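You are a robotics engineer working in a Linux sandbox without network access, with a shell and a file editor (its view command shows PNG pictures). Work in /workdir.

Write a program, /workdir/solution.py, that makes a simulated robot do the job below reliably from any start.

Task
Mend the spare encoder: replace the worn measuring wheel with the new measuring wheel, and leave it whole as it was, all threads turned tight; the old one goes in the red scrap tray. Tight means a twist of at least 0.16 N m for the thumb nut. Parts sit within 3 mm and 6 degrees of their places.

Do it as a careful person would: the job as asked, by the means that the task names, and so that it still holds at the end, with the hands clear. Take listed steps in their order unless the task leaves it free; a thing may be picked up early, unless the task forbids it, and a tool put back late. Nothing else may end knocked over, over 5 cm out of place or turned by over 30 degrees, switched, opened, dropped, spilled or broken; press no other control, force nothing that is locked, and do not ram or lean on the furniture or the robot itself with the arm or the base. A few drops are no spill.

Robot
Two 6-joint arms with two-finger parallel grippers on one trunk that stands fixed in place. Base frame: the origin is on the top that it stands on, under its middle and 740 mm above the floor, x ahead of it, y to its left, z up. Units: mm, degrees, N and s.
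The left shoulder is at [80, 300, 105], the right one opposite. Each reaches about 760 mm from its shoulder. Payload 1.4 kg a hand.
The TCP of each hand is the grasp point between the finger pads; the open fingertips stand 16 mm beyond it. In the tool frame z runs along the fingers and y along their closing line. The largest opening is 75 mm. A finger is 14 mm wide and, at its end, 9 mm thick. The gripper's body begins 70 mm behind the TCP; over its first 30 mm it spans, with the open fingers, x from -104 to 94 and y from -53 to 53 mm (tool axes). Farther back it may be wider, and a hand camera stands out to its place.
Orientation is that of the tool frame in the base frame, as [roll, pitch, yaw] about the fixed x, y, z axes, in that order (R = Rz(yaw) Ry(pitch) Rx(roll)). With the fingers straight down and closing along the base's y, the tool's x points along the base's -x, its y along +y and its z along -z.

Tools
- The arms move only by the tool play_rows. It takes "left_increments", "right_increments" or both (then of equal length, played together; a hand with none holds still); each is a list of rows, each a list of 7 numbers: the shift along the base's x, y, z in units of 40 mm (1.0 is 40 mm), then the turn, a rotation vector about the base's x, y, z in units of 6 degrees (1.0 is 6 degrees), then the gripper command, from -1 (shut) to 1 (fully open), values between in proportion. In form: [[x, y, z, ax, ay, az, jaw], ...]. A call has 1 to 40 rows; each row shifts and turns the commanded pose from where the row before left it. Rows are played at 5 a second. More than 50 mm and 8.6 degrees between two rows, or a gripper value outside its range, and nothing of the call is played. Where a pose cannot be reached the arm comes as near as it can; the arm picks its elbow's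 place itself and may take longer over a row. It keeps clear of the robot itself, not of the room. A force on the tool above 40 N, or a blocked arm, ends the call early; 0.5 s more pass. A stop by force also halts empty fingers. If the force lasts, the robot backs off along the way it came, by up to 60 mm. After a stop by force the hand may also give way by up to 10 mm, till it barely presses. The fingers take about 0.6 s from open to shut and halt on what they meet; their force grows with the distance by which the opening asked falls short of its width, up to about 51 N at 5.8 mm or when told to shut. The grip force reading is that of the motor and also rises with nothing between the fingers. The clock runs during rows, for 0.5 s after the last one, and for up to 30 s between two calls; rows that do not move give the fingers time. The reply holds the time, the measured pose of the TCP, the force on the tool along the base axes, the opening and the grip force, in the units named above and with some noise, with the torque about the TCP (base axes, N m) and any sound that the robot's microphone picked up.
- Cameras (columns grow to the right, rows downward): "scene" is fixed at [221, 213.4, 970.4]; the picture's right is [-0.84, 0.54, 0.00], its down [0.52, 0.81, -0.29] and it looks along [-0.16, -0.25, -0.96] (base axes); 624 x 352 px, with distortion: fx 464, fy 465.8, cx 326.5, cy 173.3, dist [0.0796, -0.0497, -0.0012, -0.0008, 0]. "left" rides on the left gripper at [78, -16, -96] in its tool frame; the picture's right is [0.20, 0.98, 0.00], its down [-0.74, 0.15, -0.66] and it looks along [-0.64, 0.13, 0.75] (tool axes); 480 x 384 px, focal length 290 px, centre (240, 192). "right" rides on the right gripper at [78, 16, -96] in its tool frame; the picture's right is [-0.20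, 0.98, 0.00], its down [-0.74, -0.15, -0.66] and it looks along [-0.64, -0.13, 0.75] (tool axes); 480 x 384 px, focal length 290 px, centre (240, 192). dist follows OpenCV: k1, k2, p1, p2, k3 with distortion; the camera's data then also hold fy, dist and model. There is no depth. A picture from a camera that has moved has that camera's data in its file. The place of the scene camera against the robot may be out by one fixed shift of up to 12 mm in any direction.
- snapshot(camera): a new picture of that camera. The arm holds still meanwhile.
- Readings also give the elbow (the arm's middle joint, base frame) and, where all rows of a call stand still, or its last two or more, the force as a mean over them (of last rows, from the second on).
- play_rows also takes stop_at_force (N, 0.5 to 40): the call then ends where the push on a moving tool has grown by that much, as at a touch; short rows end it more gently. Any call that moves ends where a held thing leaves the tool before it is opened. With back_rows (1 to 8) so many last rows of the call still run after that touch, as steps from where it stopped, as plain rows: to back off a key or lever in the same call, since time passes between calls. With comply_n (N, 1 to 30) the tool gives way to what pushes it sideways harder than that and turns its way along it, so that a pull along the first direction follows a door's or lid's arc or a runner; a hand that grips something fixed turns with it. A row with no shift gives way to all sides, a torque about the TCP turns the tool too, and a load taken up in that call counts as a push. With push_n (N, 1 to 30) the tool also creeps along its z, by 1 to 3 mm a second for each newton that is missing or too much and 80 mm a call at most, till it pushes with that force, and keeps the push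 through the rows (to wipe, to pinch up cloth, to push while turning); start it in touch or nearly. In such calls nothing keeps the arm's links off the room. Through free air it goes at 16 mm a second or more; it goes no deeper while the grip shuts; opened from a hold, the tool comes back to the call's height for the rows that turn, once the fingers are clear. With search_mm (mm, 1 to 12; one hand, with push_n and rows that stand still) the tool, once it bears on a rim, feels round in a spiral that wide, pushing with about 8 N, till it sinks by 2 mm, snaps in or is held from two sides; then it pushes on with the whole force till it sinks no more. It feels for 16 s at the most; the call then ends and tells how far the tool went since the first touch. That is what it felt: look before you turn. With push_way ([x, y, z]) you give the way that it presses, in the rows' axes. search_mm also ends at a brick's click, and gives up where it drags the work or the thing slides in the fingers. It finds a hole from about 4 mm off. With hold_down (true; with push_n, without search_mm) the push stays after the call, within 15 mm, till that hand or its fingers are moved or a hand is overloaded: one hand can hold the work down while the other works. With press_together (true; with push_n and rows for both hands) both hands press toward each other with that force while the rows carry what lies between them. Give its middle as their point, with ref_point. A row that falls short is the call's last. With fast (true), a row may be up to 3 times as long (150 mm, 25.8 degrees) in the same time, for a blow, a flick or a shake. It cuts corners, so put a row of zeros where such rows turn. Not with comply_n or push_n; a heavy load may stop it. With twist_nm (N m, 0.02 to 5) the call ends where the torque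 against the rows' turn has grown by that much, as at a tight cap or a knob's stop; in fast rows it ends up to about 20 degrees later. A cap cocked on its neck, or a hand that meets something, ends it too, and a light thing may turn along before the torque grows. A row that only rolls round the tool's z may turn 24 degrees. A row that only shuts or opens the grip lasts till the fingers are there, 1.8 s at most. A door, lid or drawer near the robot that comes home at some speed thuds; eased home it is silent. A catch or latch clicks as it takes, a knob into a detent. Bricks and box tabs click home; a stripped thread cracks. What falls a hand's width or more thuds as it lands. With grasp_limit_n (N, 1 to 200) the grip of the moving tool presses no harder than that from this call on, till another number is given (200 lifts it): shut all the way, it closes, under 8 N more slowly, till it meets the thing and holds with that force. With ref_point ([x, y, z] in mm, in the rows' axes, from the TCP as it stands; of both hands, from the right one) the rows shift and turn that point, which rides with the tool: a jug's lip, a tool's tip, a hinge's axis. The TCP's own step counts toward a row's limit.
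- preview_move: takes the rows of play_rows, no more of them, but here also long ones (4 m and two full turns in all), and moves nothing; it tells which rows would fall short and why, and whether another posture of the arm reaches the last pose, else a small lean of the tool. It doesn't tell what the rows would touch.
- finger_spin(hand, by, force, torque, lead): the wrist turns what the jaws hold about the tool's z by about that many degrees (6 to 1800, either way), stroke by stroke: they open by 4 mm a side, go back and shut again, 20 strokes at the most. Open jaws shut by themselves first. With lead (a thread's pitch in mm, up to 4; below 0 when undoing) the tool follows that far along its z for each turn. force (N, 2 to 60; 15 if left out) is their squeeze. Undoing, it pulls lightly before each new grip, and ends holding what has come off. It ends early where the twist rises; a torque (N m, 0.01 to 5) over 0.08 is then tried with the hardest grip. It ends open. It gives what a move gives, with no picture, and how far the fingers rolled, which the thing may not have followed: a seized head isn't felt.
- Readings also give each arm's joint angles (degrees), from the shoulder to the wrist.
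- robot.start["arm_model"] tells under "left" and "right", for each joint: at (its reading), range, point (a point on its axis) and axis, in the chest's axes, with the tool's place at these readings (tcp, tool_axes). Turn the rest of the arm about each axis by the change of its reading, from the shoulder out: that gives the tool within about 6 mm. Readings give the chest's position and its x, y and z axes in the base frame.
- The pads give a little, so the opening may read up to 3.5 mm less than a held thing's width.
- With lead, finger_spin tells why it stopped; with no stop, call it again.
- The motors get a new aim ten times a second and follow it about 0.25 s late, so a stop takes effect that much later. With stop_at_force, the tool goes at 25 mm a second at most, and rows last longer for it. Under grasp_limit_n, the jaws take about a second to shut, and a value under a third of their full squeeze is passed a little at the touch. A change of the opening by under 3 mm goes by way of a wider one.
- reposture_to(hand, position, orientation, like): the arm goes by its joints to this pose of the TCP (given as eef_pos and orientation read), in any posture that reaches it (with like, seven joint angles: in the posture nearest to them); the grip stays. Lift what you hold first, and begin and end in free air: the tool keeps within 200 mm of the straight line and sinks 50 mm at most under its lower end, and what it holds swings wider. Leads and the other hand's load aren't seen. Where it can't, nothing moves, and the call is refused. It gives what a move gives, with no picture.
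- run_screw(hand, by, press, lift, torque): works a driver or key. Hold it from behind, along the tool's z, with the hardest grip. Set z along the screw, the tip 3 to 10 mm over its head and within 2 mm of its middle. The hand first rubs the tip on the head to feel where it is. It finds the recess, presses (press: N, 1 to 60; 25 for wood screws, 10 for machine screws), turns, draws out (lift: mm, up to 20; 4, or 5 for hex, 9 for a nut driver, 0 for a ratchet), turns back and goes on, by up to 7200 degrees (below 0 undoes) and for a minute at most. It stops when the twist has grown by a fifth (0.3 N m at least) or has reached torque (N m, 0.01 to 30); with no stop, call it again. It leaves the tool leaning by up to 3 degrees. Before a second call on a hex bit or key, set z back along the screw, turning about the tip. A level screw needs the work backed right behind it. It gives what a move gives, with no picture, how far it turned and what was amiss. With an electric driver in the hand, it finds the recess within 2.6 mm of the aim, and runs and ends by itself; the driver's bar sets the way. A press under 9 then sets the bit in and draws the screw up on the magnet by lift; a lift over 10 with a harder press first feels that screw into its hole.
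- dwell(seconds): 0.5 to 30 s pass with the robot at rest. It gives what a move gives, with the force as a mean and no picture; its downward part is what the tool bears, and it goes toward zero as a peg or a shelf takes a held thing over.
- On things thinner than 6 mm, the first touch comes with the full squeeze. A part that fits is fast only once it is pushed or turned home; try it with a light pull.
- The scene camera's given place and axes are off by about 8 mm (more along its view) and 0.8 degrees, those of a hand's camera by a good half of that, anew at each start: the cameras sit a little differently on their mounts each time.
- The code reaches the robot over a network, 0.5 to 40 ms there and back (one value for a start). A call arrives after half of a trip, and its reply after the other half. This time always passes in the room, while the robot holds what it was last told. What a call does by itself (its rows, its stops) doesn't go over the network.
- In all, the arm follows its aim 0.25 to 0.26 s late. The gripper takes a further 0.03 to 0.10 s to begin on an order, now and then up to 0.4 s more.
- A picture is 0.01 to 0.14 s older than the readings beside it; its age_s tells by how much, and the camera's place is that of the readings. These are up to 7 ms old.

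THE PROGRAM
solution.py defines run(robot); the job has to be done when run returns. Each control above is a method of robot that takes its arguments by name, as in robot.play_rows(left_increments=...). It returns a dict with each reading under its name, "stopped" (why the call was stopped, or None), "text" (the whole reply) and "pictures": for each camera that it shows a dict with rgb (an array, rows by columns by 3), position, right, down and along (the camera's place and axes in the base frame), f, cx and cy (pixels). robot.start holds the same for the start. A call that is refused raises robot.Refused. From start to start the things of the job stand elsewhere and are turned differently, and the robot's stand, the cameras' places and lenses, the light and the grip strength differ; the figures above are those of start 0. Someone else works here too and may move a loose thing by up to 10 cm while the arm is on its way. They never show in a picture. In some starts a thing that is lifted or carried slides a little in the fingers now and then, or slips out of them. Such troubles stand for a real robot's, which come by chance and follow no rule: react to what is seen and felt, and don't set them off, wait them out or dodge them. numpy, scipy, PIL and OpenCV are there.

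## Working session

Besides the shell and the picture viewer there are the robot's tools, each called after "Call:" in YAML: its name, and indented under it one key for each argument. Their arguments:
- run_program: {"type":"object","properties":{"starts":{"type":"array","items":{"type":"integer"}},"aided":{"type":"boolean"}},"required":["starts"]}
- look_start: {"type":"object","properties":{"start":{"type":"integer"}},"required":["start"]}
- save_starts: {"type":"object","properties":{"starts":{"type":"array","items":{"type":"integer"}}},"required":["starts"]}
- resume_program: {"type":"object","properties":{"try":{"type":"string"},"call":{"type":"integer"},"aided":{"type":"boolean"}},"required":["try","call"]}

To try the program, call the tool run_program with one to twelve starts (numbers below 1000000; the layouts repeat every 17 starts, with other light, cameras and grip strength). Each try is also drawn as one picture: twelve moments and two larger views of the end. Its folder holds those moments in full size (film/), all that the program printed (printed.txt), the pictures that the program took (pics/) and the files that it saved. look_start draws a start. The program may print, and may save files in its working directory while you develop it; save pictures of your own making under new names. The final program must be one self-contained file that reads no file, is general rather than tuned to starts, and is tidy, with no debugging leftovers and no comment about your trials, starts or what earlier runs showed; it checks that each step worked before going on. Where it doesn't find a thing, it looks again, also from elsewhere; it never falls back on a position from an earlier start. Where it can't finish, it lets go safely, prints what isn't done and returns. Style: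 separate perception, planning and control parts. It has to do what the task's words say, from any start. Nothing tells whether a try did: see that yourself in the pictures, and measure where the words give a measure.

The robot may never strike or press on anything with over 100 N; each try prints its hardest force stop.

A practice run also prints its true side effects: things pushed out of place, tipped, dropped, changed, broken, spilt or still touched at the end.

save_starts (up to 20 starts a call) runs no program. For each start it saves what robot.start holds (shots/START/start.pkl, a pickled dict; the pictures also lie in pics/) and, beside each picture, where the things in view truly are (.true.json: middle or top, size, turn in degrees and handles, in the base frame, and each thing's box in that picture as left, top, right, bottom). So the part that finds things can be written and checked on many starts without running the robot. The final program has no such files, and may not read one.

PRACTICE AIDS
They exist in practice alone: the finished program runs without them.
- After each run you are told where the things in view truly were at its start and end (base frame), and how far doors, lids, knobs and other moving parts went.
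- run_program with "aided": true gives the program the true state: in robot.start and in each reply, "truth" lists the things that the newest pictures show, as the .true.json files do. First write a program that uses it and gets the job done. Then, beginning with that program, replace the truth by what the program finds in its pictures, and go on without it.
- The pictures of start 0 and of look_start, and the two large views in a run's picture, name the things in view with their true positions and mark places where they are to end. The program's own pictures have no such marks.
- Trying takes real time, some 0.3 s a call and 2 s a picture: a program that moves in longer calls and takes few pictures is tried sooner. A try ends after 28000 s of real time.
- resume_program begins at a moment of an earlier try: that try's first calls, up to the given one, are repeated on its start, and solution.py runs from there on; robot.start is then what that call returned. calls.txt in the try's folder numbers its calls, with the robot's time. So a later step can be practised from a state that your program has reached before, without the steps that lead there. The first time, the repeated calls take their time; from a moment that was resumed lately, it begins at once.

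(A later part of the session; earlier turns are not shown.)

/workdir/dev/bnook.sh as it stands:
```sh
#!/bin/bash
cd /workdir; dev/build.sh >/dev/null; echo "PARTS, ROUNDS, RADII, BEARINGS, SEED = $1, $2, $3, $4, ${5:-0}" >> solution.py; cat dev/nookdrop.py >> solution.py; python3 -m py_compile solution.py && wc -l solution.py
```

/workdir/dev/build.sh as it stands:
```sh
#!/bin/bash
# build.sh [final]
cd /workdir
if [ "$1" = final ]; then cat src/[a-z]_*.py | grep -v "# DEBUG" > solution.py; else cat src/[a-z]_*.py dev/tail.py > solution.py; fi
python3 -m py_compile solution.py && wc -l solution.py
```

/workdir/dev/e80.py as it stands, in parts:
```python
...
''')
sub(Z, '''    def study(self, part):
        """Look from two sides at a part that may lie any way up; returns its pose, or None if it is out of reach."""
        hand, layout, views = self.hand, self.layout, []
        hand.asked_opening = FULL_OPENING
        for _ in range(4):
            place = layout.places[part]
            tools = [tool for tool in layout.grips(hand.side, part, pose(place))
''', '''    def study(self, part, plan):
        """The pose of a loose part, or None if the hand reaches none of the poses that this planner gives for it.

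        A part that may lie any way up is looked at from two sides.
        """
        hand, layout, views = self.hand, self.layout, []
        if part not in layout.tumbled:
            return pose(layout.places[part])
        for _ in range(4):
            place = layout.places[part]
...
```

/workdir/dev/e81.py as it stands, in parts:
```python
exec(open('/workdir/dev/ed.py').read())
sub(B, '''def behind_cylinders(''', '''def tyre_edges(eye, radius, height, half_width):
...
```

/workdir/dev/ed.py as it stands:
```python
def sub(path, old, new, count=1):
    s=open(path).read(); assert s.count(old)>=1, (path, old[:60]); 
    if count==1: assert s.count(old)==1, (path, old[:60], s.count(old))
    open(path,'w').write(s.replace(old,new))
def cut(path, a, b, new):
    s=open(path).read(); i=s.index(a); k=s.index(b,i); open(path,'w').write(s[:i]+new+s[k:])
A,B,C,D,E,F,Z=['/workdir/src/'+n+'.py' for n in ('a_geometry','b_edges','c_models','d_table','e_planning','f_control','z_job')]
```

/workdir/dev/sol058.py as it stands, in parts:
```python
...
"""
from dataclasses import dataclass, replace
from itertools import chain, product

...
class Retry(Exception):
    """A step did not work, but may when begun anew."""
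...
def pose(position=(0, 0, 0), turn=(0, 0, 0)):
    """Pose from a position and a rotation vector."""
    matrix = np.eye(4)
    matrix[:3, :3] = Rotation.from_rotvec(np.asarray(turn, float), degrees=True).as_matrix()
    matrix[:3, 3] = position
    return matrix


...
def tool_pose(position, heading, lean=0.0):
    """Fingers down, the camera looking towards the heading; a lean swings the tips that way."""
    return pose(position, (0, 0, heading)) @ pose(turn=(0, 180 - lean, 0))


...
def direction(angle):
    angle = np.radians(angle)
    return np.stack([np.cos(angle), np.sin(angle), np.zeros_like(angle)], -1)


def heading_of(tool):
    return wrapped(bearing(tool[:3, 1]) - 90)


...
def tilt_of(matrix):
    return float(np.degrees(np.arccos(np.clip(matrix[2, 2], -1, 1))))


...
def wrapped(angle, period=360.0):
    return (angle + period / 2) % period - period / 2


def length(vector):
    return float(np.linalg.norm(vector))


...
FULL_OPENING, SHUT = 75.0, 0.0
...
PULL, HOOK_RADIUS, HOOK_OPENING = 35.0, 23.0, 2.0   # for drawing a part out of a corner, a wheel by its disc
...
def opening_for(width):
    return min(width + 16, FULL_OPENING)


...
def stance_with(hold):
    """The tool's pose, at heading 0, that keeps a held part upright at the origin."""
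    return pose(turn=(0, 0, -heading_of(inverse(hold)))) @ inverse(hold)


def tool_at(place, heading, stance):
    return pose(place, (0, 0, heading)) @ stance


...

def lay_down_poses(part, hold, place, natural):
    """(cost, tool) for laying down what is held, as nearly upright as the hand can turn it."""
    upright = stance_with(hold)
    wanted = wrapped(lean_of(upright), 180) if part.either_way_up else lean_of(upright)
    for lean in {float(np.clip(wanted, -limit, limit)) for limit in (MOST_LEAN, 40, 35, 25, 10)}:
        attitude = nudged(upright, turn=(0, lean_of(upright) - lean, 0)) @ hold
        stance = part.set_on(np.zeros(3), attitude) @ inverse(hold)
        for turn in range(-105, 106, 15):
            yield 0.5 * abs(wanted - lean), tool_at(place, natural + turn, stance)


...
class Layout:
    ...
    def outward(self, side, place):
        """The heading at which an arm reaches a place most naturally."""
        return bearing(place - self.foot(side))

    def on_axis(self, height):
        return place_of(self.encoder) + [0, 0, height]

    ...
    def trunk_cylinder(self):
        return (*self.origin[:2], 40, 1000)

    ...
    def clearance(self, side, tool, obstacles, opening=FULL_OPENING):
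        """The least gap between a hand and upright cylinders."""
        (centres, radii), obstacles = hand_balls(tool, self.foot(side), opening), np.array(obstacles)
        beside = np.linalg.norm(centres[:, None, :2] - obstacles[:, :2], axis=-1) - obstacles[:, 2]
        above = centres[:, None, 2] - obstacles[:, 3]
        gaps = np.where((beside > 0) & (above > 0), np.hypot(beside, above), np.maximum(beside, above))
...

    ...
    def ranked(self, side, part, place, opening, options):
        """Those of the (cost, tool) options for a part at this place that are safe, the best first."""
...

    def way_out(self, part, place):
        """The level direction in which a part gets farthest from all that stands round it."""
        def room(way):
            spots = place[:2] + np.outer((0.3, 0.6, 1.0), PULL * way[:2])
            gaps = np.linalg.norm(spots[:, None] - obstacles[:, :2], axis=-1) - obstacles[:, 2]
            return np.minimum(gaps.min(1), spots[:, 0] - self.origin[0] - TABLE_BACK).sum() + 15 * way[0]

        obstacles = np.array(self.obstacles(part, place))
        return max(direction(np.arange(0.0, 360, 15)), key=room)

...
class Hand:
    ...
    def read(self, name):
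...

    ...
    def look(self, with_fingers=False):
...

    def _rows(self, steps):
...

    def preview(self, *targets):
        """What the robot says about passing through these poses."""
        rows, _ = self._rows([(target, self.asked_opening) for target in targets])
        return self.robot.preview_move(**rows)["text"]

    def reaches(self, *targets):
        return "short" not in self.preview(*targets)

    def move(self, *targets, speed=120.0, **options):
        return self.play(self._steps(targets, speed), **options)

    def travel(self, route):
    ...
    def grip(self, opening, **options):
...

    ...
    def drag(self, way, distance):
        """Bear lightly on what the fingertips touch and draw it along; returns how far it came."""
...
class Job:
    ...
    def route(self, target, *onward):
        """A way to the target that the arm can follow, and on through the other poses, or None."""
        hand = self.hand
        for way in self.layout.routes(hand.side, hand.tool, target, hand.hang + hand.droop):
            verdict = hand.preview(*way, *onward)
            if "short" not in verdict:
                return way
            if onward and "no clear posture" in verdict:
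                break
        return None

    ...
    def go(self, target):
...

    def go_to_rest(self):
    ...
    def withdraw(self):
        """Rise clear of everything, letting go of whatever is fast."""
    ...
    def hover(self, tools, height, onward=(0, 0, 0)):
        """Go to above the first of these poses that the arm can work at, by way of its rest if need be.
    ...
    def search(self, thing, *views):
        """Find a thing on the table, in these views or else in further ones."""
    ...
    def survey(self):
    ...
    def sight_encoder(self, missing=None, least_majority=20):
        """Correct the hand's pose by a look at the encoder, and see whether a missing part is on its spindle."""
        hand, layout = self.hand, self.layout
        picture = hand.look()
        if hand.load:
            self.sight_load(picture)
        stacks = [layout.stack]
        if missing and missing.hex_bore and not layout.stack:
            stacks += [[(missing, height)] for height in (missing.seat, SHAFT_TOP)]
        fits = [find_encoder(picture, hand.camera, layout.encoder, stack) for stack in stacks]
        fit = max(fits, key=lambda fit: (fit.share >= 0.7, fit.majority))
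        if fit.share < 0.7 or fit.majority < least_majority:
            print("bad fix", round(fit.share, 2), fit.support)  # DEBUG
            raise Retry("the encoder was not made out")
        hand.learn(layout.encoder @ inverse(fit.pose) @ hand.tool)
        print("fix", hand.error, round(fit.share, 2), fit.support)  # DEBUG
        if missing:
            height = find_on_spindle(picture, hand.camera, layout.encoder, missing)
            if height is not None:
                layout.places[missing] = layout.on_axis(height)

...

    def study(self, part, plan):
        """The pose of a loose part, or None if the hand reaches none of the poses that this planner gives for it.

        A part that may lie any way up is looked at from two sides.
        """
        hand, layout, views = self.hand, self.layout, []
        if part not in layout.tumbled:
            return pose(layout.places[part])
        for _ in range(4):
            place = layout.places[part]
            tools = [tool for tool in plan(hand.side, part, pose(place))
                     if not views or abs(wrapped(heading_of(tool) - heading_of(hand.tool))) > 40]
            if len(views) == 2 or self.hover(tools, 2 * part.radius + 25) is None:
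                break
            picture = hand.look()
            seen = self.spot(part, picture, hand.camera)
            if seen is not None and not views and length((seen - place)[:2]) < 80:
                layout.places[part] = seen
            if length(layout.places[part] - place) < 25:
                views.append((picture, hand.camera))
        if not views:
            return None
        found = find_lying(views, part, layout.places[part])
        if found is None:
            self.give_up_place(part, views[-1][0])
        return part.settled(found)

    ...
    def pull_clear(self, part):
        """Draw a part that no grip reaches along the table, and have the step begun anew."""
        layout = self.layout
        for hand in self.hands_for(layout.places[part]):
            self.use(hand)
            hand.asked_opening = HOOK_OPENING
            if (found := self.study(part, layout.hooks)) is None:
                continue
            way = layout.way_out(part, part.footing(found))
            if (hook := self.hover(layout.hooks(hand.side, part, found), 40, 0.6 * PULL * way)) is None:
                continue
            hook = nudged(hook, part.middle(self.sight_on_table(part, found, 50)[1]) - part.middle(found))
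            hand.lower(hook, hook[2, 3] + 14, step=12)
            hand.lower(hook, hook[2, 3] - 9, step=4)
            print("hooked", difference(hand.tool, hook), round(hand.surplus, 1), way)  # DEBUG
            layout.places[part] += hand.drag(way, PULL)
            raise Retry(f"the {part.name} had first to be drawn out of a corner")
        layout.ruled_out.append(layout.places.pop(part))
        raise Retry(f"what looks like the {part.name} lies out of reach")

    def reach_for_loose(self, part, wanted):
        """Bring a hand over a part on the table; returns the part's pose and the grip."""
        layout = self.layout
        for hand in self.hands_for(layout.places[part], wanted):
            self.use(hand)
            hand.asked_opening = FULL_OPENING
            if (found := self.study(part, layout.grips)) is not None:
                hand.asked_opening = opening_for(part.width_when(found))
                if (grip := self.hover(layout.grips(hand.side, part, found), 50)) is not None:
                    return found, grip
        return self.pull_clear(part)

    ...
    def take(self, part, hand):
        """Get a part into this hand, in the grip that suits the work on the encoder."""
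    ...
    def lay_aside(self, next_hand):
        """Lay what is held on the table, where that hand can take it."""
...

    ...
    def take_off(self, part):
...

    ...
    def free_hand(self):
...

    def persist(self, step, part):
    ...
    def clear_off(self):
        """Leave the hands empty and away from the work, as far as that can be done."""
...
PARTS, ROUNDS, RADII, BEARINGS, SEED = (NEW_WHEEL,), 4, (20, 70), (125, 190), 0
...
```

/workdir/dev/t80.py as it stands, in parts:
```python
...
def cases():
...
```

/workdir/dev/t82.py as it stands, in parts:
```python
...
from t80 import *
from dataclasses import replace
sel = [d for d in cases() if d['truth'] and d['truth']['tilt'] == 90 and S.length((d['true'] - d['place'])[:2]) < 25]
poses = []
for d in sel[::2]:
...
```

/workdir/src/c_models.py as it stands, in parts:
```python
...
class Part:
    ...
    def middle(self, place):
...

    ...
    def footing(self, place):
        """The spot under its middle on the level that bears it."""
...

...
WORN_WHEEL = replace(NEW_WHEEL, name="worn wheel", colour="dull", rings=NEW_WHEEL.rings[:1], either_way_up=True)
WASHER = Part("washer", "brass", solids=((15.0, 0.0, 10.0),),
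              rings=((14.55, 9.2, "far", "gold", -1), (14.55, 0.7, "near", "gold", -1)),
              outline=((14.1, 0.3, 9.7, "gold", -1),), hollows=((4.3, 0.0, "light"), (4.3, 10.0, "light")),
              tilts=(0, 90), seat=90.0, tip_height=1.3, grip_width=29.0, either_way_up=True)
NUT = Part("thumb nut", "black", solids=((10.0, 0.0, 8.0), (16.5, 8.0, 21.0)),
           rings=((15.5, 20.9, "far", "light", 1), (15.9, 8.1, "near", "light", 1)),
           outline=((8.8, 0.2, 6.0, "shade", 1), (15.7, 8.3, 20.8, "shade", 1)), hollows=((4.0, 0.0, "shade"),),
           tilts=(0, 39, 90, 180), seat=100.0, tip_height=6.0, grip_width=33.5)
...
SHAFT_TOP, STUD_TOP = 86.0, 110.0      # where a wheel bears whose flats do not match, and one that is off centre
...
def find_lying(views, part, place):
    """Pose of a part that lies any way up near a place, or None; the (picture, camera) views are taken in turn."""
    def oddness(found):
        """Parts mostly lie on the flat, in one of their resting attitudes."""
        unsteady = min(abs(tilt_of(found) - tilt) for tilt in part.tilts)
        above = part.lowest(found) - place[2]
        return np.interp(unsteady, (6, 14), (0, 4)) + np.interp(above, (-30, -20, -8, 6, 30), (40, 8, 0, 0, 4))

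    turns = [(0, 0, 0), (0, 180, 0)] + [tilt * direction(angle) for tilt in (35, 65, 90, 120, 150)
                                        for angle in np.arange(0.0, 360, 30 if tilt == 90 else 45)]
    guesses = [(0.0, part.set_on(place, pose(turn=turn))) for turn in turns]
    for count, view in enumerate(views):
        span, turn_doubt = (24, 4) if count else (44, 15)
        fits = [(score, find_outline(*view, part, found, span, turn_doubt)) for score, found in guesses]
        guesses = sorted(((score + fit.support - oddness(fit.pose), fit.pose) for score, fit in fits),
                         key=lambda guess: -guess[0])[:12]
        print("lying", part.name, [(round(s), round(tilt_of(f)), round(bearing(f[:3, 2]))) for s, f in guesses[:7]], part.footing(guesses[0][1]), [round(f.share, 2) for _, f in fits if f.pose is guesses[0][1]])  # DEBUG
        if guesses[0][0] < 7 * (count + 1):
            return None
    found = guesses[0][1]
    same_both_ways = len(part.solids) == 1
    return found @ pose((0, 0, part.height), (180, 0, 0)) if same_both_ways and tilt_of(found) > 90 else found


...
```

```bash
cd /workdir && sed -i 's/np.arange(0.0, 360, 30 if tilt == 90 else 45)\]/np.arange(0.0, 360, 15 if tilt == 90 else 45)]/' src/c_models.py && cat > dev/t83.py <<'EOF'
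import sys; sys.path.insert(0, '/workdir/dev')
from t80 import *
import time
for d in cases():
    if not d['truth'] or d['truth']['tilt'] != 90 or S.length((d['true'] - d['place'])[:2]) > 40: continue
    out = io.StringIO(); t0 = time.time()
    with contextlib.redirect_stdout(out): f = S.find_lying(d['views'], d['P'], d['place'])
    last = ' || '.join(l.split('[')[1][:30] for l in out.getvalue().strip().split('\n'))
    print(d['run'][-3:], d['n'], 'off', round(S.length((d['true'] - d['place'])[:2])), 'None' if f is None else f"t{S.tilt_of(f):.0f} {d['P'].middle(f) - d['true']}", last, round(time.time() - t0, 1))
EOF
python3 dev/t83.py
```

```text
408 130 off 11 t91 [-1.5 -1.4 -5.5] (35, 91, -121), (25, 88, 59),  || (77, 91, -119), (35, 88, 61),  4.3
408 142 off 24 t91 [-1.8 -0.9 -6.4] (31, 90, 58), (12, 89, -123),  || (49, 91, -120), (42, 86, 60),  4.3
408 156 off 23 t92 [-1.2  0.  -5.7] (23, 92, -119), (18, 90, 60),  || (50, 92, -120), (34, 91, -119) 4.4
408 167 off 31 None (3, 91, -126), (-3, 90, 65), ( 3.8
409 191 off 18 t92 [-4.6 -1.9 -4.7] (22, 92, -46), (22, 92, -48),  || (64, 92, -46), (62, 92, -47),  4.2
409 452 off 12 t91 [-4.7 -1.  -4.1] (32, 91, -137), (23, 89, 43),  || (79, 91, -136), (53, 91, -136) 4.4
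409 464 off 21 t91 [-6.3 -3.  -6. ] (30, 93, -136), (25, 89, 43),  || (75, 91, -136), (66, 91, -136) 4.4
409 499 off 11 t91 [-5.5 -1.5 -4.1] (33, 91, -137), (29, 89, 44),  || (73, 91, -136), (55, 89, 44),  4.5
409 513 off 30 t91 [-7.  -3.2 -6. ] (29, 90, -136), (24, 87, 43),  || (65, 91, -136), (48, 91, -136) 4.3
409 608 off 14 t91 [-6.3 -2.5 -4.3] (31, 91, -137), (18, 89, 46),  || (78, 91, -136), (54, 91, -136) 4.3
409 622 off 4 t91 [-5.5 -2.3 -4.4] (32, 91, -137), (4, 86, 46), ( || (77, 91, -136), (50, 91, -136) 4.2
409 636 off 20 t91 [-6.3 -2.4 -5.2] (34, 91, -137), (22, 89, 46),  || (87, 91, -136), (44, 89, 45),  4.3
409 650 off 31 t88 [ 1.9  4.9 -6.4] (23, 91, 43), (5, 85, 44), (-4 || (39, 88, 44), (19, 85, 43), (8 4.2
409 664 off 26 t91 [-6.4 -3.  -5.7] (16, 90, 46), (10, 91, -137),  || (50, 91, -135), (43, 91, -135) 4.3
410 365 off 14 t91 [-5.5 -2.6 -1.9] (38, 91, -135), (27, 90, 46),  || (95, 91, -134), (54, 89, 46),  4.2
410 379 off 21 t91 [-6.  -4.7 -3.3] (20, 91, 45), (18, 91, -135),  || (64, 91, -134), (58, 91, -134) 4.3
410 393 off 15 t91 [-5.9 -2.1 -1.7] (32, 90, -135), (24, 86, 47),  || (86, 91, -134), (64, 91, -134) 4.2
410 407 off 31 t91 [-7.  -6.5 -4.1] (22, 90, 44), (5, 91, 45), (3, || (45, 91, -134), (44, 88, 46),  4.1
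410 427 off 37 t88 [ 2.6  2.8 -3.7] (26, 92, 44), (11, 93, 46), (- || (52, 88, 46), (39, 89, 46), (3 4.2
410 492 off 14 t91 [-6.3 -1.5 -2.1] (38, 91, -135), (16, 85, 49),  || (90, 91, -135), (20, 84, 47),  4.8
410 516 off 35 None (5, 94, -136), (-2, 96, -136), 3.9
410 546 off 33 t91 [-4.9 -4.4 -3.4] (23, 90, 45), (14, 92, -134),  || (75, 91, -134), (68, 91, -134) 4.3
424 381 off 22 t91 [ 2.4  1.6 -5. ] (30, 91, -149), (26, 89, 31),  || (80, 91, -149), (56, 89, 31),  4.3
```

```bash
cd /workdir && cat > dev/t84.py <<'EOF'
import glob, re, collections, pickle, numpy as np
stat = collections.Counter()
for f in sorted(glob.glob('runs/05[0-8]*/log.pkl')) + sorted(glob.glob('runs/04[2-7]*/log.pkl')):
    if '058_start424' in f or '057' in f: continue
    try: log = pickle.load(open(f, 'rb'))
    except Exception: continue
    tr = {int(l.split(' ')[0]): l for l in open(f.replace('log.pkl', 'trace.txt')) if l[0].isdigit()}
    groups = []
    for n, (name, k, o) in enumerate(log):
        if name != 'preview_move' or 'route<hover' not in tr.get(n, ''): groups.append(None); continue
        rows = np.array(list(k.values())[0]); end = rows[:, :3].sum(0).round(2).tolist()
        m = re.search(r'row (\d+)', o['text']) if 'short' in o['text'] else None
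        e = 'ok' if 'short' not in o['text'] else ('end' if int(m[1]) >= len(rows) - 4 else 'way')
        key = (end, rows[-2, :3].round(2).tolist())
        if groups and groups[-1] and groups[-1][0] == key and 'no clear' not in groups[-1][2]: groups[-1][1].append(e); groups[-1][2] = o['text']
        else: groups.append([key, [e], o['text'], n])
    for g in groups:
        if g:
            stat[(g[1][0], g[1][-1] == 'ok', 'n>1' if len(g[1]) > 1 else '1')] += 1
            if 'end' in g[1] and g[1][-1] == 'ok': print(f, g[3], g[1])
print(stat)
EOF
timeout 550 python3 dev/t84.py
```

```text
runs/056_start424/log.pkl 276 ['end', 'end', 'end', 'ok']
runs/058_start410/log.pkl 1427 ['way', 'end', 'way', 'way', 'way', 'ok']
runs/042_start382/log.pkl 194 ['end', 'ok']
runs/047_start413/log.pkl 286 ['way', 'way', 'way', 'way', 'way', 'way', 'way', 'end', 'end', 'end', 'ok']
runs/047_start414/log.pkl 228 ['end', 'ok']
Counter({('ok', True, '1'): 1354, ('end', False, '1'): 774, ('way', False, '1'): 759, ('way', False, 'n>1'): 165, ('end', False, 'n>1'): 58, ('way', True, 'n>1'): 30, ('end', True, 'n>1'): 3})
```

```bash
cd /workdir && cat > dev/e82.py <<'EOF'
exec(open('/workdir/dev/ed.py').read())
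sub(A, 'from dataclasses import dataclass, replace\n', 'import re\nfrom dataclasses import dataclass, replace\n')
sub(E, '''def lay_down_poses(part, hold, place, natural):''', '''def viewing_poses(part, place, natural):
    """(cost, tool) from which the camera has the whole of a part in sight."""
    for lean, setback, turn in product((0, -10, 22), (0, 30), range(-105, 106, 15)):
        tool = tool_pose(place, natural + turn, lean) @ pose((setback, 0, -30 - 2.8 * part.radius))
        yield 0.4 * abs(lean) + 0.2 * setback, tool


def lay_down_poses(part, hold, place, natural):''')
sub(E, '''    def way_out(self, part, place):''', '''    def viewpoints(self, side, part):
        place = self.places[part]
        return self.ranked(side, part, place, FULL_OPENING, viewing_poses(part, place, self.outward(side, place)))

    def way_out(self, part, place):''')
cut(F, '    def preview(self, *targets):', '    def move(self, *targets', '''    def preview(self, *targets):
        """Through how many of these poses the arm would get, and whether any posture of it reaches the last."""
        rows, _ = self._rows([(target, self.asked_opening) for target in targets])
        verdict = self.robot.preview_move(**rows)["text"]
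        shortfall = re.search(r"short.*?row (\\d+)", verdict, re.DOTALL)
        return int(shortfall[1]) - 1 if shortfall else len(targets), "no clear posture" not in verdict

    def reaches(self, *targets):
        return self.preview(*targets)[0] == len(targets)

''')
sub(Z, '''            verdict = hand.preview(*way, *onward)
            if "short" not in verdict:
                return way
            if onward and "no clear posture" in verdict:
                break
''', '''            reached, within_reach = hand.preview(*way, *onward)
            if reached == len(way) + len(onward):
                return way
            if onward and (reached >= len(way) - 1 or not within_reach):     # no other way would help
                break
''')
cut(Z, '    def study(self, part, plan):', '            picture = hand.look()\n            seen', '''    def study(self, part):
        """The pose of a loose part, or None if the hand cannot get a look at it.

        A part that may lie any way up is looked at from two sides.
        """
        hand, layout, views = self.hand, self.layout, []
        if part not in layout.tumbled:
            return pose(layout.places[part])
        hand.asked_opening = FULL_OPENING
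        for _ in range(4):
            place = layout.places[part]
            tools = [tool for tool in layout.viewpoints(hand.side, part)
                     if not views or abs(wrapped(heading_of(tool) - heading_of(hand.tool))) > 40]
            if len(views) == 2 or self.hover(tools, 0) is None:
                break
''')
sub(Z, '''            hand.asked_opening = HOOK_OPENING
            if (found := self.study(part, layout.hooks)) is None:
                continue
            way = layout.way_out(part, part.footing(found))
''', '''            if (found := self.study(part)) is None:
                continue
            way, hand.asked_opening = layout.way_out(part, part.footing(found)), HOOK_OPENING
''')
sub(Z, '''            layout.places[part] += hand.drag(way, PULL)
            raise Retry(f"the {part.name} had first to be drawn out of a corner")
''', '''            layout.failed_grips.append(hook)
            if hand.height < hook[2, 3] + 8:
                layout.places[part] += hand.drag(way, PULL)
                raise Retry(f"the {part.name} had first to be drawn out of a corner")
            self.withdraw()
''')
sub(Z, '''            hand.asked_opening = FULL_OPENING
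            if (found := self.study(part, layout.grips)) is not None:
''', '''            if (found := self.study(part)) is not None:
''')
EOF
python3 dev/e82.py; grep -n "preview(" src/*.py; python3 - <<'EOF'
import glob, re, collections
c = collections.Counter()
for f in glob.glob('/workdir/runs/0[45]*/trace.txt'):
    for l in open(f):
        if ' preview<' in l[:20]:
            c[re.sub(r'[\d.]+', 'N', re.sub(r'(\d+, )+', '', l.split(' ', 2)[2]))[:75].strip()] += 1
for k, v in c.most_common(30): print(v, k)
EOF
cat > dev/nookdrop.py <<'EOF'

# practice only: drops near the bare spindle, then recovery
def _job(robot):
    import random
    job = Job(robot); job.survey(); lay = job.layout
    random.seed(int(robot.start['pictures']['scene']['rgb'].sum()) + SEED)
    def truth(part):
        key = {'thumb nut': 'thumb', 'washer': 'clamp', 'worn wheel': 'worn', 'new wheel': 'new'}[part.name]
        t = [x for x in robot.snapshot(camera='scene').get('truth') or [] if x['name'].startswith(key)]
        return ([int(v) for v in t[0]['centre']], t[0]['tilt']) if t else None
    def grab(part):
        job.take_off(part); job.take(part, job.fitter)
    for step, part in ((job.take_off, NUT), (job.take_off, WASHER), (job.scrap, WORN_WHEEL)): job.persist(step, part)
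    for part in PARTS:
        try:
            job.persist(grab, part)
            for k in range(ROUNDS):
                hand = job.hand
                for _ in range(30):
                    where = lay.on_axis(0) + random.uniform(*RADII) * direction(random.uniform(*BEARINGS))
                    tool = tool_at(where + [0, 0, STUD_TOP + 12 + hand.droop], lay.outward(hand.side, where) + random.uniform(-40, 10), stance_with(hand.hold))
                    if lay.clearance(hand.side, tool, [lay.trunk_cylinder()]) > 8 and job.route(tool): break
                try: job.go(tool)
                except Retry as r: print('Natural', r)
                hand.load = None; hand.grip(opening_for(hand.opening)); robot.dwell(seconds=3)
                job.withdraw(); job.go_to_rest(); lay.tumbled.add(part)
                t0, n0, t = hand.reply['t'], len(robot.log), truth(part); print('Dropped', part.name, where - lay.origin, '->', t)
                if t and t[0][2] < -50: return
                job.persist(grab, part); print('Recovered', part.name, 'attempts', job.attempt + 1, 'time', round(job.hand.reply['t'] - t0), 'calls', len(robot.log) - n0)
            job.persist(job.fit, part) if part is not NUT else job.lay_aside(job.fitter)
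        except Trouble as r:
            job.free_hand(); job.go_to_rest(); print('LOST', part.name, truth(part)); return
    job.clear_off()
EOF
sed -i 's/job.persist(job.fit, part) if part is not NUT else job.lay_aside(job.fitter)/job.lay_aside(job.fitter); job.persist(job.fit, part) if part is not NUT else 0/' dev/nookdrop.py
dev/bnook.sh "(NEW_WHEEL,)" 3 "(15, 70)" "(110, 190)"
```

```text
src/f_control.py:130:    def preview(self, *targets):
src/f_control.py:138:        return self.preview(*targets)[0] == len(targets)
src/z_job.py:31:            reached, within_reach = hand.preview(*way, *onward)
10942 left hand would fall short: row N (row N: the arm would meet the robot's bo
4245 every row is in reach
2409 right hand would fall short: row N (row N: joint N at its end (N is at the
2387 left hand would fall short: row N (row N: joint N at its end (N is at the s
1735 right hand would fall short: row N (row N: the arm would meet the robot's b
749 right hand would fall short: row N (row N: the arm would meet the other arm
13 left hand would fall short: row N (row N: joint N at
7 left hand would fall short: row N (row N: joint N at its end (N
6 left hand would fall short: row N (row N: the arm would meet the robot's
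6 left hand would fall short: row N (row N: the arm would meet the other arm;
6 left hand would fall short: row N (row N: joint N at its end (N is at th
5 left hand would fall short: row N (row N: the arm wo
5 left hand would fall short: row N (row N: joint N at its end
3 left hand would fall short: row N (row N: joint N at its end (N is a
3 left hand would fall short: row N (row N: joint N at its
2 right hand would fall short: row N (row N: joint N at its end (N is at t
2105 solution.py
```

```bash
cd /workdir && ls && ls src dev && wc -l src/*.py solution.py final_v3.py && cat dev/bnook.sh
```

```text
__pycache__
dev
final_v1.py
final_v2.py
final_v3.py
pics
runs
shots
solution.py
src
src_v1
src_v2
src_v3
src_v4
src_v5
src_v6
src_v7
src_v8
src_v9
start0
dev:
X0.pkl
X1.pkl
__pycache__
askew.py
at.py
ba.py
ba2.py
ba3.py
binj.sh
bnook.sh
breach.sh
breakaway.py
build.sh
cams.pkl
dbg.sh
drops.py
e70.py
e71.py
e72.py
e73.py
e74.py
e80.py
e81.py
e82.py
ed.py
feel.py
fing.pkl
fing.py
frames.py
geo.py
inject.py
kin.py
lean.py
lib.py
load.py
lying_058_start408.pkl
lying_058_start409.pkl
lying_058_start410.pkl
lying_058_start424.pkl
m.py
m0.png
m1.png
m2.png
margin.py
mk_spindle.py
mont.py
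nook.py
nookdrop.py
nookprev.py
perch.py
pulltest.py
reach.py
replay.py
resume421.py
resume421b.py
seek.py
sol058.py
spindle.pkl
spindle2.pkl
t1.py
t10.py
t11.py
t12.py
t2.py
t20.py
t21.py
t22.py
t23.py
t24.py
t25.py
t3.py
t30.py
t31.py
t32.py
t33.py
t34.py
t35.py
t4.py
t40.py
t41.py
t42.py
t43.py
t44.py
t45.py
t5.py
t50.py
t51.py
t52.py
t53.py
t54.py
t55.py
t56.py
t6.py
t60.py
t7.py
t70.py
t71.py
t72.py
t73.py
t8.py
t80.py
t81.py
t82.py
t83.py
t84.py
t9.py
tail.py
unused.py
v.png
v1.png
v2.png
vis.py
washers.pkl
z.py

src:
a_geometry.py
b_edges.py
c_models.py
d_table.py
e_planning.py
f_control.py
z_job.py
   107 src/a_geometry.py
   241 src/b_edges.py
   311 src/c_models.py
   108 src/d_table.py
   351 src/e_planning.py
   297 src/f_control.py
   618 src/z_job.py
  2105 solution.py
  1948 final_v3.py
  6086 total
#!/bin/bash
cd /workdir; dev/build.sh >/dev/null; echo "PARTS, ROUNDS, RADII, BEARINGS, SEED = $1, $2, $3, $4, ${5:-0}" >> solution.py; cat dev/nookdrop.py >> solution.py; python3 -m py_compile solution.py && wc -l solution.py
```

```bash
cd /workdir && cp -r src src_v10_untested && cat src/e_planning.py
```

```text
# =====================================================================================
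# Planning: grips, routes and places to lay things down
# =====================================================================================

FULL_OPENING, SHUT = 75.0, 0.0
LOW_TRAVEL = 45.0                       # least height of the fingertips or the load on the way
LEAST_GAP, TRAVEL_GAP, AMPLE_GAP = -15.0, 8.0, 20.0     # as the generous balls below measure them
MOST_POSES = 35                         # in a route, which has to fit into one preview
MOST_LEAN = 45.0
OTHER_LEANS = (-10.0, 22.0, 38.0)       # for places near an arm's foot, far from it, or beside something tall
PULL, HOOK_RADIUS, HOOK_OPENING = 35.0, 23.0, 2.0   # for drawing a part out of a corner, a wheel by its disc
TABLE_BACK = -55.0                      # the edge of the top that the robot stands on
PACES = ((1, 1), (0.4, 1), (2.5, 1), (1, 0.3), (1, 3), (0.4, 3), (2.5, 0.3))    # of swing and roll: early under 1

# Balls (x, y, z, radius) that fill a finger, y counted from its pad, and one half of the gripper, camera and wrist.
FINGER_BALLS = [(0, 3, 8, 8), (-4, -1, -18, 12), (-25, -1, -25, 10), (-2, 8, -36, 10), (-30, -4, -50, 25)]
GRIPPER_BALLS = [(-80, 28, -90, 25), (-52, 0, -90, 25), (-25, 28, -90, 25),
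                 (-45, 0, -150, 35), (-45, 0, -240, 60), (78, 12, -96, 22)]
WRIST, MOTOR_OFFSET, MOTOR_RADIUS = (-45, 0, -165), 55.0, 45.0      # this motor does not roll with the gripper
BODY_CORNERS = list(product((-104, 94), (-53, 53), (-70,)))


def opening_for(width):
    return min(width + 16, FULL_OPENING)


def lowest_tip(tool, opening=0.0):
    return carry(tool, list(product((-7, 7), (-opening / 2, opening / 2), (FINGER_REACH,))))[:, 2].min()


def pads_at(height, lean):
    """The tool's pose, at heading 0, with the middle of its pads at this height over the origin."""
    return tool_pose((0, 0, height), 0, lean) @ pose((0, 0, -PAD_MIDDLE))


def stance_for(part, lean):
    """The tool's pose, at heading 0, for holding an upright part whose underside is at the origin."""
    return pads_at(part.tip_height - lowest_tip(pads_at(0, lean)), lean)


def stance_with(hold):
    """The tool's pose, at heading 0, that keeps a held part upright at the origin."""
    return pose(turn=(0, 0, -heading_of(inverse(hold)))) @ inverse(hold)


def tool_at(place, heading, stance):
    return pose(place, (0, 0, heading)) @ stance


def square_heading(heading, flat):
    """The nearest heading at which the pads lie parallel to a hexagon with a flat facing this way."""
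    return heading + wrapped(flat - 90 - heading, 60)


def upright_grips(part, place, natural, flat=None):
    """(cost, tool) for taking an upright part.  A wheel sits best with the pads parallel to a flat of its bore."""
    for lean, turn in product((part.grip_lean, *OTHER_LEANS), range(-120, 121, 15)):
        heading = turn + (natural if flat is None else square_heading(natural, flat))
        askew = 0 if flat is None else abs(square_heading(heading, flat) - heading)
        cost = 0 if lean == part.grip_lean else max(11, 0.35 * lean)
        yield cost + 0.3 * askew, tool_at(place, heading, stance_for(part, lean))


def tumbled_grips(part, found):
    """(cost, tool) for taking a part that has any pose, so that it can be turned the right way up."""
    width, tilt, (_, foot, top) = part.width_when(found), tilt_of(found), max(part.solids)
    across = direction(bearing(found[:3, 2]) + 90) @ found[:3, :3]
    level = found @ pose(turn=(0, 0, bearing(across) - 90))         # the same pose with its y level
    floor = part.lowest(found)
    for lean in part.grip_lean + np.arange(-185, 175, 5.0):
        if abs(abs(lean) - tilt) > MOST_LEAN or tilt < 45 < abs(lean):
            continue
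        stance = stance_for(part, lean) if tilt < 45 else pads_at((foot + top) / 2, lean)
        to_turn = abs(wrapped(lean, 180) if part.either_way_up else lean)
        cost = 0.4 * max(0, to_turn - (10 if part.either_way_up else part.tipping_angle)) + 4 * (lean != part.grip_lean)
        for roll in range(0, 360, 15):
            tool = level @ pose(turn=(0, 0, roll)) @ stance
            tool = raised(tool, max(0, floor + 1.3 - lowest_tip(tool, width)))
            slope, sway = 180 - tilt_of(tool), abs(np.degrees(np.arcsin(tool[2, 1])))
            if slope <= MOST_LEAN and sway < 12:
                yield cost + 0.1 * slope + 0.4 * sway, tool


def hook_poses(spot, natural):
    """(cost, tool) with the shut fingertips just over a spot.  A sideways sway takes them farthest into a corner."""
    for lean, sway, turn in product((8.0, *OTHER_LEANS), (0, -20, 20), range(-105, 106, 15)):
        tool = tool_pose((0, 0, 0), natural + turn, lean) @ pose(turn=(sway, 0, 0))
        tips = np.r_[carry(tool, (0, 0, FINGER_REACH))[:2], lowest_tip(tool) - 1]
        yield 0.25 * abs(lean) + 0.2 * abs(sway), nudged(tool, spot - tips)


def viewing_poses(part, place, natural):
    """(cost, tool) from which the camera has the whole of a part in sight."""
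    for lean, setback, turn in product((0, -10, 22), (0, 30), range(-105, 106, 15)):
        tool = tool_pose(place, natural + turn, lean) @ pose((setback, 0, -30 - 2.8 * part.radius))
        yield 0.4 * abs(lean) + 0.2 * setback, tool


def lay_down_poses(part, hold, place, natural):
    """(cost, tool) for laying down what is held, as nearly upright as the hand can turn it."""
    upright = stance_with(hold)
    wanted = wrapped(lean_of(upright), 180) if part.either_way_up else lean_of(upright)
    for lean in {float(np.clip(wanted, -limit, limit)) for limit in (MOST_LEAN, 40, 35, 25, 10)}:
        attitude = nudged(upright, turn=(0, lean_of(upright) - lean, 0)) @ hold
        stance = part.set_on(np.zeros(3), attitude) @ inverse(hold)
        for turn in range(-105, 106, 15):
            yield 0.5 * abs(wanted - lean), tool_at(place, natural + turn, stance)


def hand_balls(tool, foot, opening=FULL_OPENING):
    """The centres and radii of balls that fill the hand of an arm with this foot."""
    half = np.vstack([np.add(FINGER_BALLS, (0, opening / 2, 0, 0)), GRIPPER_BALLS])
    balls, wrist, axis = np.vstack([half, half * [1, -1, 1, 1]]), carry(tool, WRIST), tool[:3, 2]
    outward = np.cross(axis, np.cross(direction(bearing(wrist - foot)), axis))
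    motor = wrist + MOTOR_OFFSET * outward / length(outward)
    return np.vstack([carry(tool, balls[:, :3]), motor]), np.r_[balls[:, 3], MOTOR_RADIUS]


def extent_of(tool, foot):
    """How far the hand stands out ahead and to its side of the origin."""
    centres, radii = hand_balls(tool, foot)
    return (centres[:, :2] * [1, np.sign(tool[1, 3])] + radii[:, None]).max(0)


class Layout:
    """What is known about where things are, in the frame in which the encoder was first seen."""

    def __init__(self, feet, rest_extent):
        self.feet, self.origin = feet, np.zeros(3)      # the arms' feet in the base frame, and that frame's place
        self.bounds = rest_extent + (30, 50)            # the room is known to be free only as far as the hands rest
        self.encoder, self.room = None, None
        self.places = {}
        self.ruled_out = []                             # places where a thing was sought in vain
        self.tumbled = set()                            # parts that may not be upright
        self.laid = set()                               # parts that lie where a hand has set them down
        self.failed_grips = []

    def settle_on(self, encoder, room):
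        self.encoder, self.room = encoder, room
        self.places = {part: self.on_axis(part.seat) for part in (WORN_WHEEL, WASHER, NUT)}

    def foot(self, side):
        return self.feet[side] + self.origin

    def outward(self, side, place):
        """The heading at which an arm reaches a place most naturally."""
        return bearing(place - self.foot(side))

    def on_axis(self, height):
        return place_of(self.encoder) + [0, 0, height]

    def from_axis(self, places):
        return np.linalg.norm(np.asarray(places)[..., :2] - self.encoder[:2, 3], axis=-1)

    @property
    def shaft_flat(self):
        return bearing(self.encoder[:3, 1])

    def on_spindle(self, part):
        return part in self.places and self.from_axis(self.places[part]) < 6

    def seated(self, part):
        return self.on_spindle(part) and self.places[part][2] < part.seat + 3

    def in_tray(self, part):
        return length((self.places[part] - self.places[TRAY])[:2]) < TRAY.radius - part.radius + 5

    @property
    def stack(self):
        """The parts on the spindle with their heights, the lowest first."""
        return sorted(((part, place[2]) for part, place in self.places.items() if self.on_spindle(part)),
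                      key=lambda pair: pair[1])

    def likelihood(self, thing, fixtures_show):
        """How much a patch of the thing's colour counts in each cell of a top view: little by the robot's fixtures."""
        def distance(place):
            return np.linalg.norm(cells - place[:2], axis=-1)

        cells = TopView.GRID
        offsets = cells - self.origin[:2]
        on_table = (np.abs(offsets) < self.bounds - 45).all(-1) & (offsets[..., 0] > TABLE_BACK + 5)
        weight = 1.0 * on_table * (self.from_axis(cells) > 40)
        if fixtures_show:
            weight *= np.interp(distance(self.origin), (45, 70), (0, 1))
            weight *= np.interp(offsets[..., 0], (-45, -20), (0.5, 1))
        for foot in map(self.foot, self.feet):
            beyond = np.linalg.norm(np.maximum(np.abs(cells - foot[:2]) - FOOT_PLATE_HALF, 0), axis=-1)
            weight *= np.interp(beyond, (0, 22), (0.33 if fixtures_show else 0.5, 1)) * (distance(foot) > 55)
        if thing is not TRAY:
            for place in self.ruled_out:
                weight *= distance(place) > 20
            for other, place in self.places.items():
                weight *= other in (TRAY, thing) or distance(place) > max(other.radius, 20)
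        return weight

    def fixtures(self):
        """(pose, solids) of what stands on the table for good."""
        return [(self.encoder, encoder_solids(self.stack)), (pose(self.origin), TRUNK_SOLIDS),
                *((pose(self.foot(side)), FOOT_SOLIDS) for side in self.feet)]

    def encoder_cylinders(self):
        return [(*self.encoder[:2, 3], radius, top) for radius, _, top in encoder_solids(self.stack)]

    def trunk_cylinder(self):
        return (*self.origin[:2], 40, 1000)

    def obstacles(self, part, place):
        """Upright cylinders (x, y, radius, top) to keep off when holding a part at this place."""
        rows = [self.trunk_cylinder(), (*self.encoder[:2, 3], PLATE_HALF[1], PLATE_TOP), *self.encoder_cylinders()]
        rows += [(*carry(self.encoder, (*screw, 0))[:2], 10, PLATE_TOP + 3) for screw in PLATE_SCREWS]
        rows += [(*carry(self.encoder, (way * (GLAND_REACH - 10), 0, 0))[:2], 10, GLAND_TOP) for way in (-1, 1)]
        for side in self.feet:
            x, y, _ = self.foot(side)
            end = y - np.sign(y) * (FOOT_PLATE_HALF[1] - 12)
            rows += [(x, y, 60, 160), (x, y - 65 * np.sign(y), 38, 70), (x - 22, end, 14, 70), (x + 22, end, 14, 70)]
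        rows += [(*spot[:2], thing.radius, spot[2] + thing.height) for thing, spot in self.places.items()
                 if thing is not part and length((spot - place)[:2]) > thing.radius]
        return rows

    def clearance(self, side, tool, obstacles, opening=FULL_OPENING):
        """The least gap between a hand and upright cylinders."""
        (centres, radii), obstacles = hand_balls(tool, self.foot(side), opening), np.array(obstacles)
        beside = np.linalg.norm(centres[:, None, :2] - obstacles[:, :2], axis=-1) - obstacles[:, 2]
        above = centres[:, None, 2] - obstacles[:, 3]
        gaps = np.where((beside > 0) & (above > 0), np.hypot(beside, above), np.maximum(beside, above))
        return float((gaps - radii[:, None]).min())

    def overreach(self, side, tool):
        """The shift by which a hand stands outside the free room."""
        ahead, aside = np.maximum(extent_of(nudged(tool, -self.origin), self.feet[side]) - self.bounds, 0)
        return np.array([ahead, aside * np.sign(tool[1, 3]), 0])

    def ranked(self, side, part, place, opening, options):
        """Those of the (cost, tool) options for a part at this place that are safe, the best first."""
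        natural, obstacles, merits = self.outward(side, place), self.obstacles(part, place), []
        for cost, tool in options:
            roll = abs(wrapped(heading_of(tool) - natural))
            too_low = carry(tool, BODY_CORNERS)[:, 2].min() < min(place[2], 0) + 4
            if roll > 110 or too_low or self.overreach(side, tool).any():
                continue
            gap = min(self.clearance(side, tool, obstacles, opening), AMPLE_GAP)
            inward = -np.degrees(np.arcsin(tool[:3, 2] @ direction(natural)))      # the wrist hardly bends that way
            misses = (difference(tool, failed) for failed in self.failed_grips)
            cost += 12 * sum(length(miss[:3]) < 30 and length(miss[3:]) < 25 for miss in misses)
            if gap > LEAST_GAP:
                merits.append((gap - cost - 0.05 * roll - max(0, inward - 10), tool))
        return [tool for _, tool in sorted(merits, key=lambda entry: -entry[0])]

    def grips(self, side, part, found, flat=None, like=None):
        """Tool poses for taking a part that has this pose; those turned like the given one are preferred."""
        place = part.footing(found)
        natural = self.outward(side, place)
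        if is_upright(found):
            options = upright_grips(part, place_of(found), natural, flat)
        else:
            options = tumbled_grips(part, found)
        if like is not None:
            options = ((cost + 0.15 * max(0, length(difference(like, tool)[3:]) - 35), tool) for cost, tool in options)
        return self.ranked(side, part, place, opening_for(part.width_when(found)), options)

    def viewpoints(self, side, part):
        place = self.places[part]
        return self.ranked(side, part, place, FULL_OPENING, viewing_poses(part, place, self.outward(side, place)))

    def way_out(self, part, place):
        """The level direction in which a part gets farthest from all that stands round it."""
        def room(way):
            spots = place[:2] + np.outer((0.3, 0.6, 1.0), PULL * way[:2])
            gaps = np.linalg.norm(spots[:, None] - obstacles[:, :2], axis=-1) - obstacles[:, 2]
            return np.minimum(gaps.min(1), spots[:, 0] - self.origin[0] - TABLE_BACK).sum() + 15 * way[0]

        obstacles = np.array(self.obstacles(part, place))
        return max(direction(np.arange(0.0, 360, 15)), key=room)

    def hooks(self, side, part, found):
        """Tool poses for dragging a part that has this pose: an upright wheel by its disc, all else by its top."""
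        place = part.footing(found)
        if part.hex_bore and is_upright(found):
            spot = place + HOOK_RADIUS * self.way_out(part, place) + [0, 0, part.solids[0][2]]
        else:
            spot = 2 * part.middle(found) - place
        return self.ranked(side, part, place, HOOK_OPENING, hook_poses(spot, self.outward(side, place)))

    def put_downs(self, side, part, hold, opening, place):
        """Tool poses for laying a held part down at this place."""
        return self.ranked(side, part, place, opening, lay_down_poses(part, hold, place, self.outward(side, place)))

    def safe_height(self, place, hang):
        """Height at which a TCP with something hanging this far below it passes over a place."""
        if self.encoder is None:
            return hang + NUT.seat + NUT.height + 12
        top = max(top for _, _, top in encoder_solids(self.stack))
        return hang + float(np.interp(self.from_axis(place), (75, 145), (top + 12, LOW_TRAVEL)))

    def passable(self, side, tool, hang):
        """The pose drawn back, put aside and raised as far as it takes to pass everything."""
        tool = nudged(tool, -self.overreach(side, tool))
        while self.clearance(side, tool, [self.trunk_cylinder()]) < TRAVEL_GAP:
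            tool = nudged(tool, 4 * direction(bearing(carry(tool, WRIST) - self.origin)))
        tool = raised(tool, max(0, self.safe_height(place_of(tool), hang) - tool[2, 3]))
        while self.encoder is not None and self.clearance(side, tool, self.encoder_cylinders()) < TRAVEL_GAP:
            tool = raised(tool, 8)
        return tool

    def routes(self, side, start, target, hang):
        """Ways up from the start, round the arm's foot and down to the target, the most direct first."""
        def polar(tool):
            out, heading = place_of(tool) - foot, heading_of(tool)
            lean = difference(pose(), inverse(tool_pose((0, 0, 0), heading)) @ tool)[3:]
            return np.r_[length(out[:2]), bearing(out), wrapped(heading - bearing(out)), tool[2, 3], lean]

        foot = self.foot(side)
        first, last = polar(start), polar(target)
        count = min(30, 2 + int(max(length(place_of(target) - place_of(start)) / 25, abs(last[2] - first[2]) / 15,
                                    length(last[4:] - first[4:]) / 15)))
        lean_paces = (4 if start[2, 3] > target[2, 3] else 0.25, 0)     # low down the wrist is freest
        for lean_pace, (swing_pace, roll_pace) in product(lean_paces, PACES):
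            poses = []
            for share in np.linspace(0, 1, count):
                paces = np.array([1, swing_pace, roll_pace, 1, *[lean_pace] * 3])
                radius, swing, roll, height, *lean = first + (last - first) * share ** paces
                tool = tool_pose(foot + radius * direction(swing) + [0, 0, height], swing + roll) @ pose(turn=lean)
                poses.append(self.passable(side, tool, hang))
            yield self.filled_in(side, poses, hang) + [target]

    def filled_in(self, side, poses, hang):
        """The poses with more put into their widest gaps, so that the way cuts no corner."""
        poses = list(poses)
        while len(poses) < MOST_POSES:
            gaps = np.linalg.norm(np.diff([place_of(tool) for tool in poses], axis=0), axis=1)
            widest = int(gaps.argmax())
            if gaps[widest] < 30:
                break
            half = difference(*poses[widest:widest + 2]) / 2
            poses.insert(widest + 1, self.passable(side, nudged(poses[widest], half[:3], half[3:]), hang))
        return poses

    def parking_place(self, *sides):
        """A bare place out in front of the robot, not far from the encoder, that these arms reach."""
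        cells = TopView.GRID
        reaches = np.array([np.linalg.norm(cells - self.foot(side)[:2], axis=-1) for side in sides])
        room = np.min([self.room] + [np.linalg.norm(cells - spot[:2], axis=-1) - 1.4 * thing.radius
                                     for thing, spot in self.places.items()], axis=0)
        usable = (reaches.min(0) > 210) & (reaches.max(0) < 450) & (self.from_axis(cells) > 135) & (room > 35)
        usable &= (cells[..., 0] > self.origin[0] + 170) & (cells[..., 0] < self.origin[0] + self.bounds[0] - 160)
        if not usable.any():
            raise Trouble("there is no room to lay a part down")
        merit = np.where(usable, 3 * np.minimum(room, 65) - self.from_axis(cells) - 0.3 * reaches.max(0), -np.inf)
        return np.r_[cells[np.unravel_index(merit.argmax(), merit.shape)], 0.0]
```

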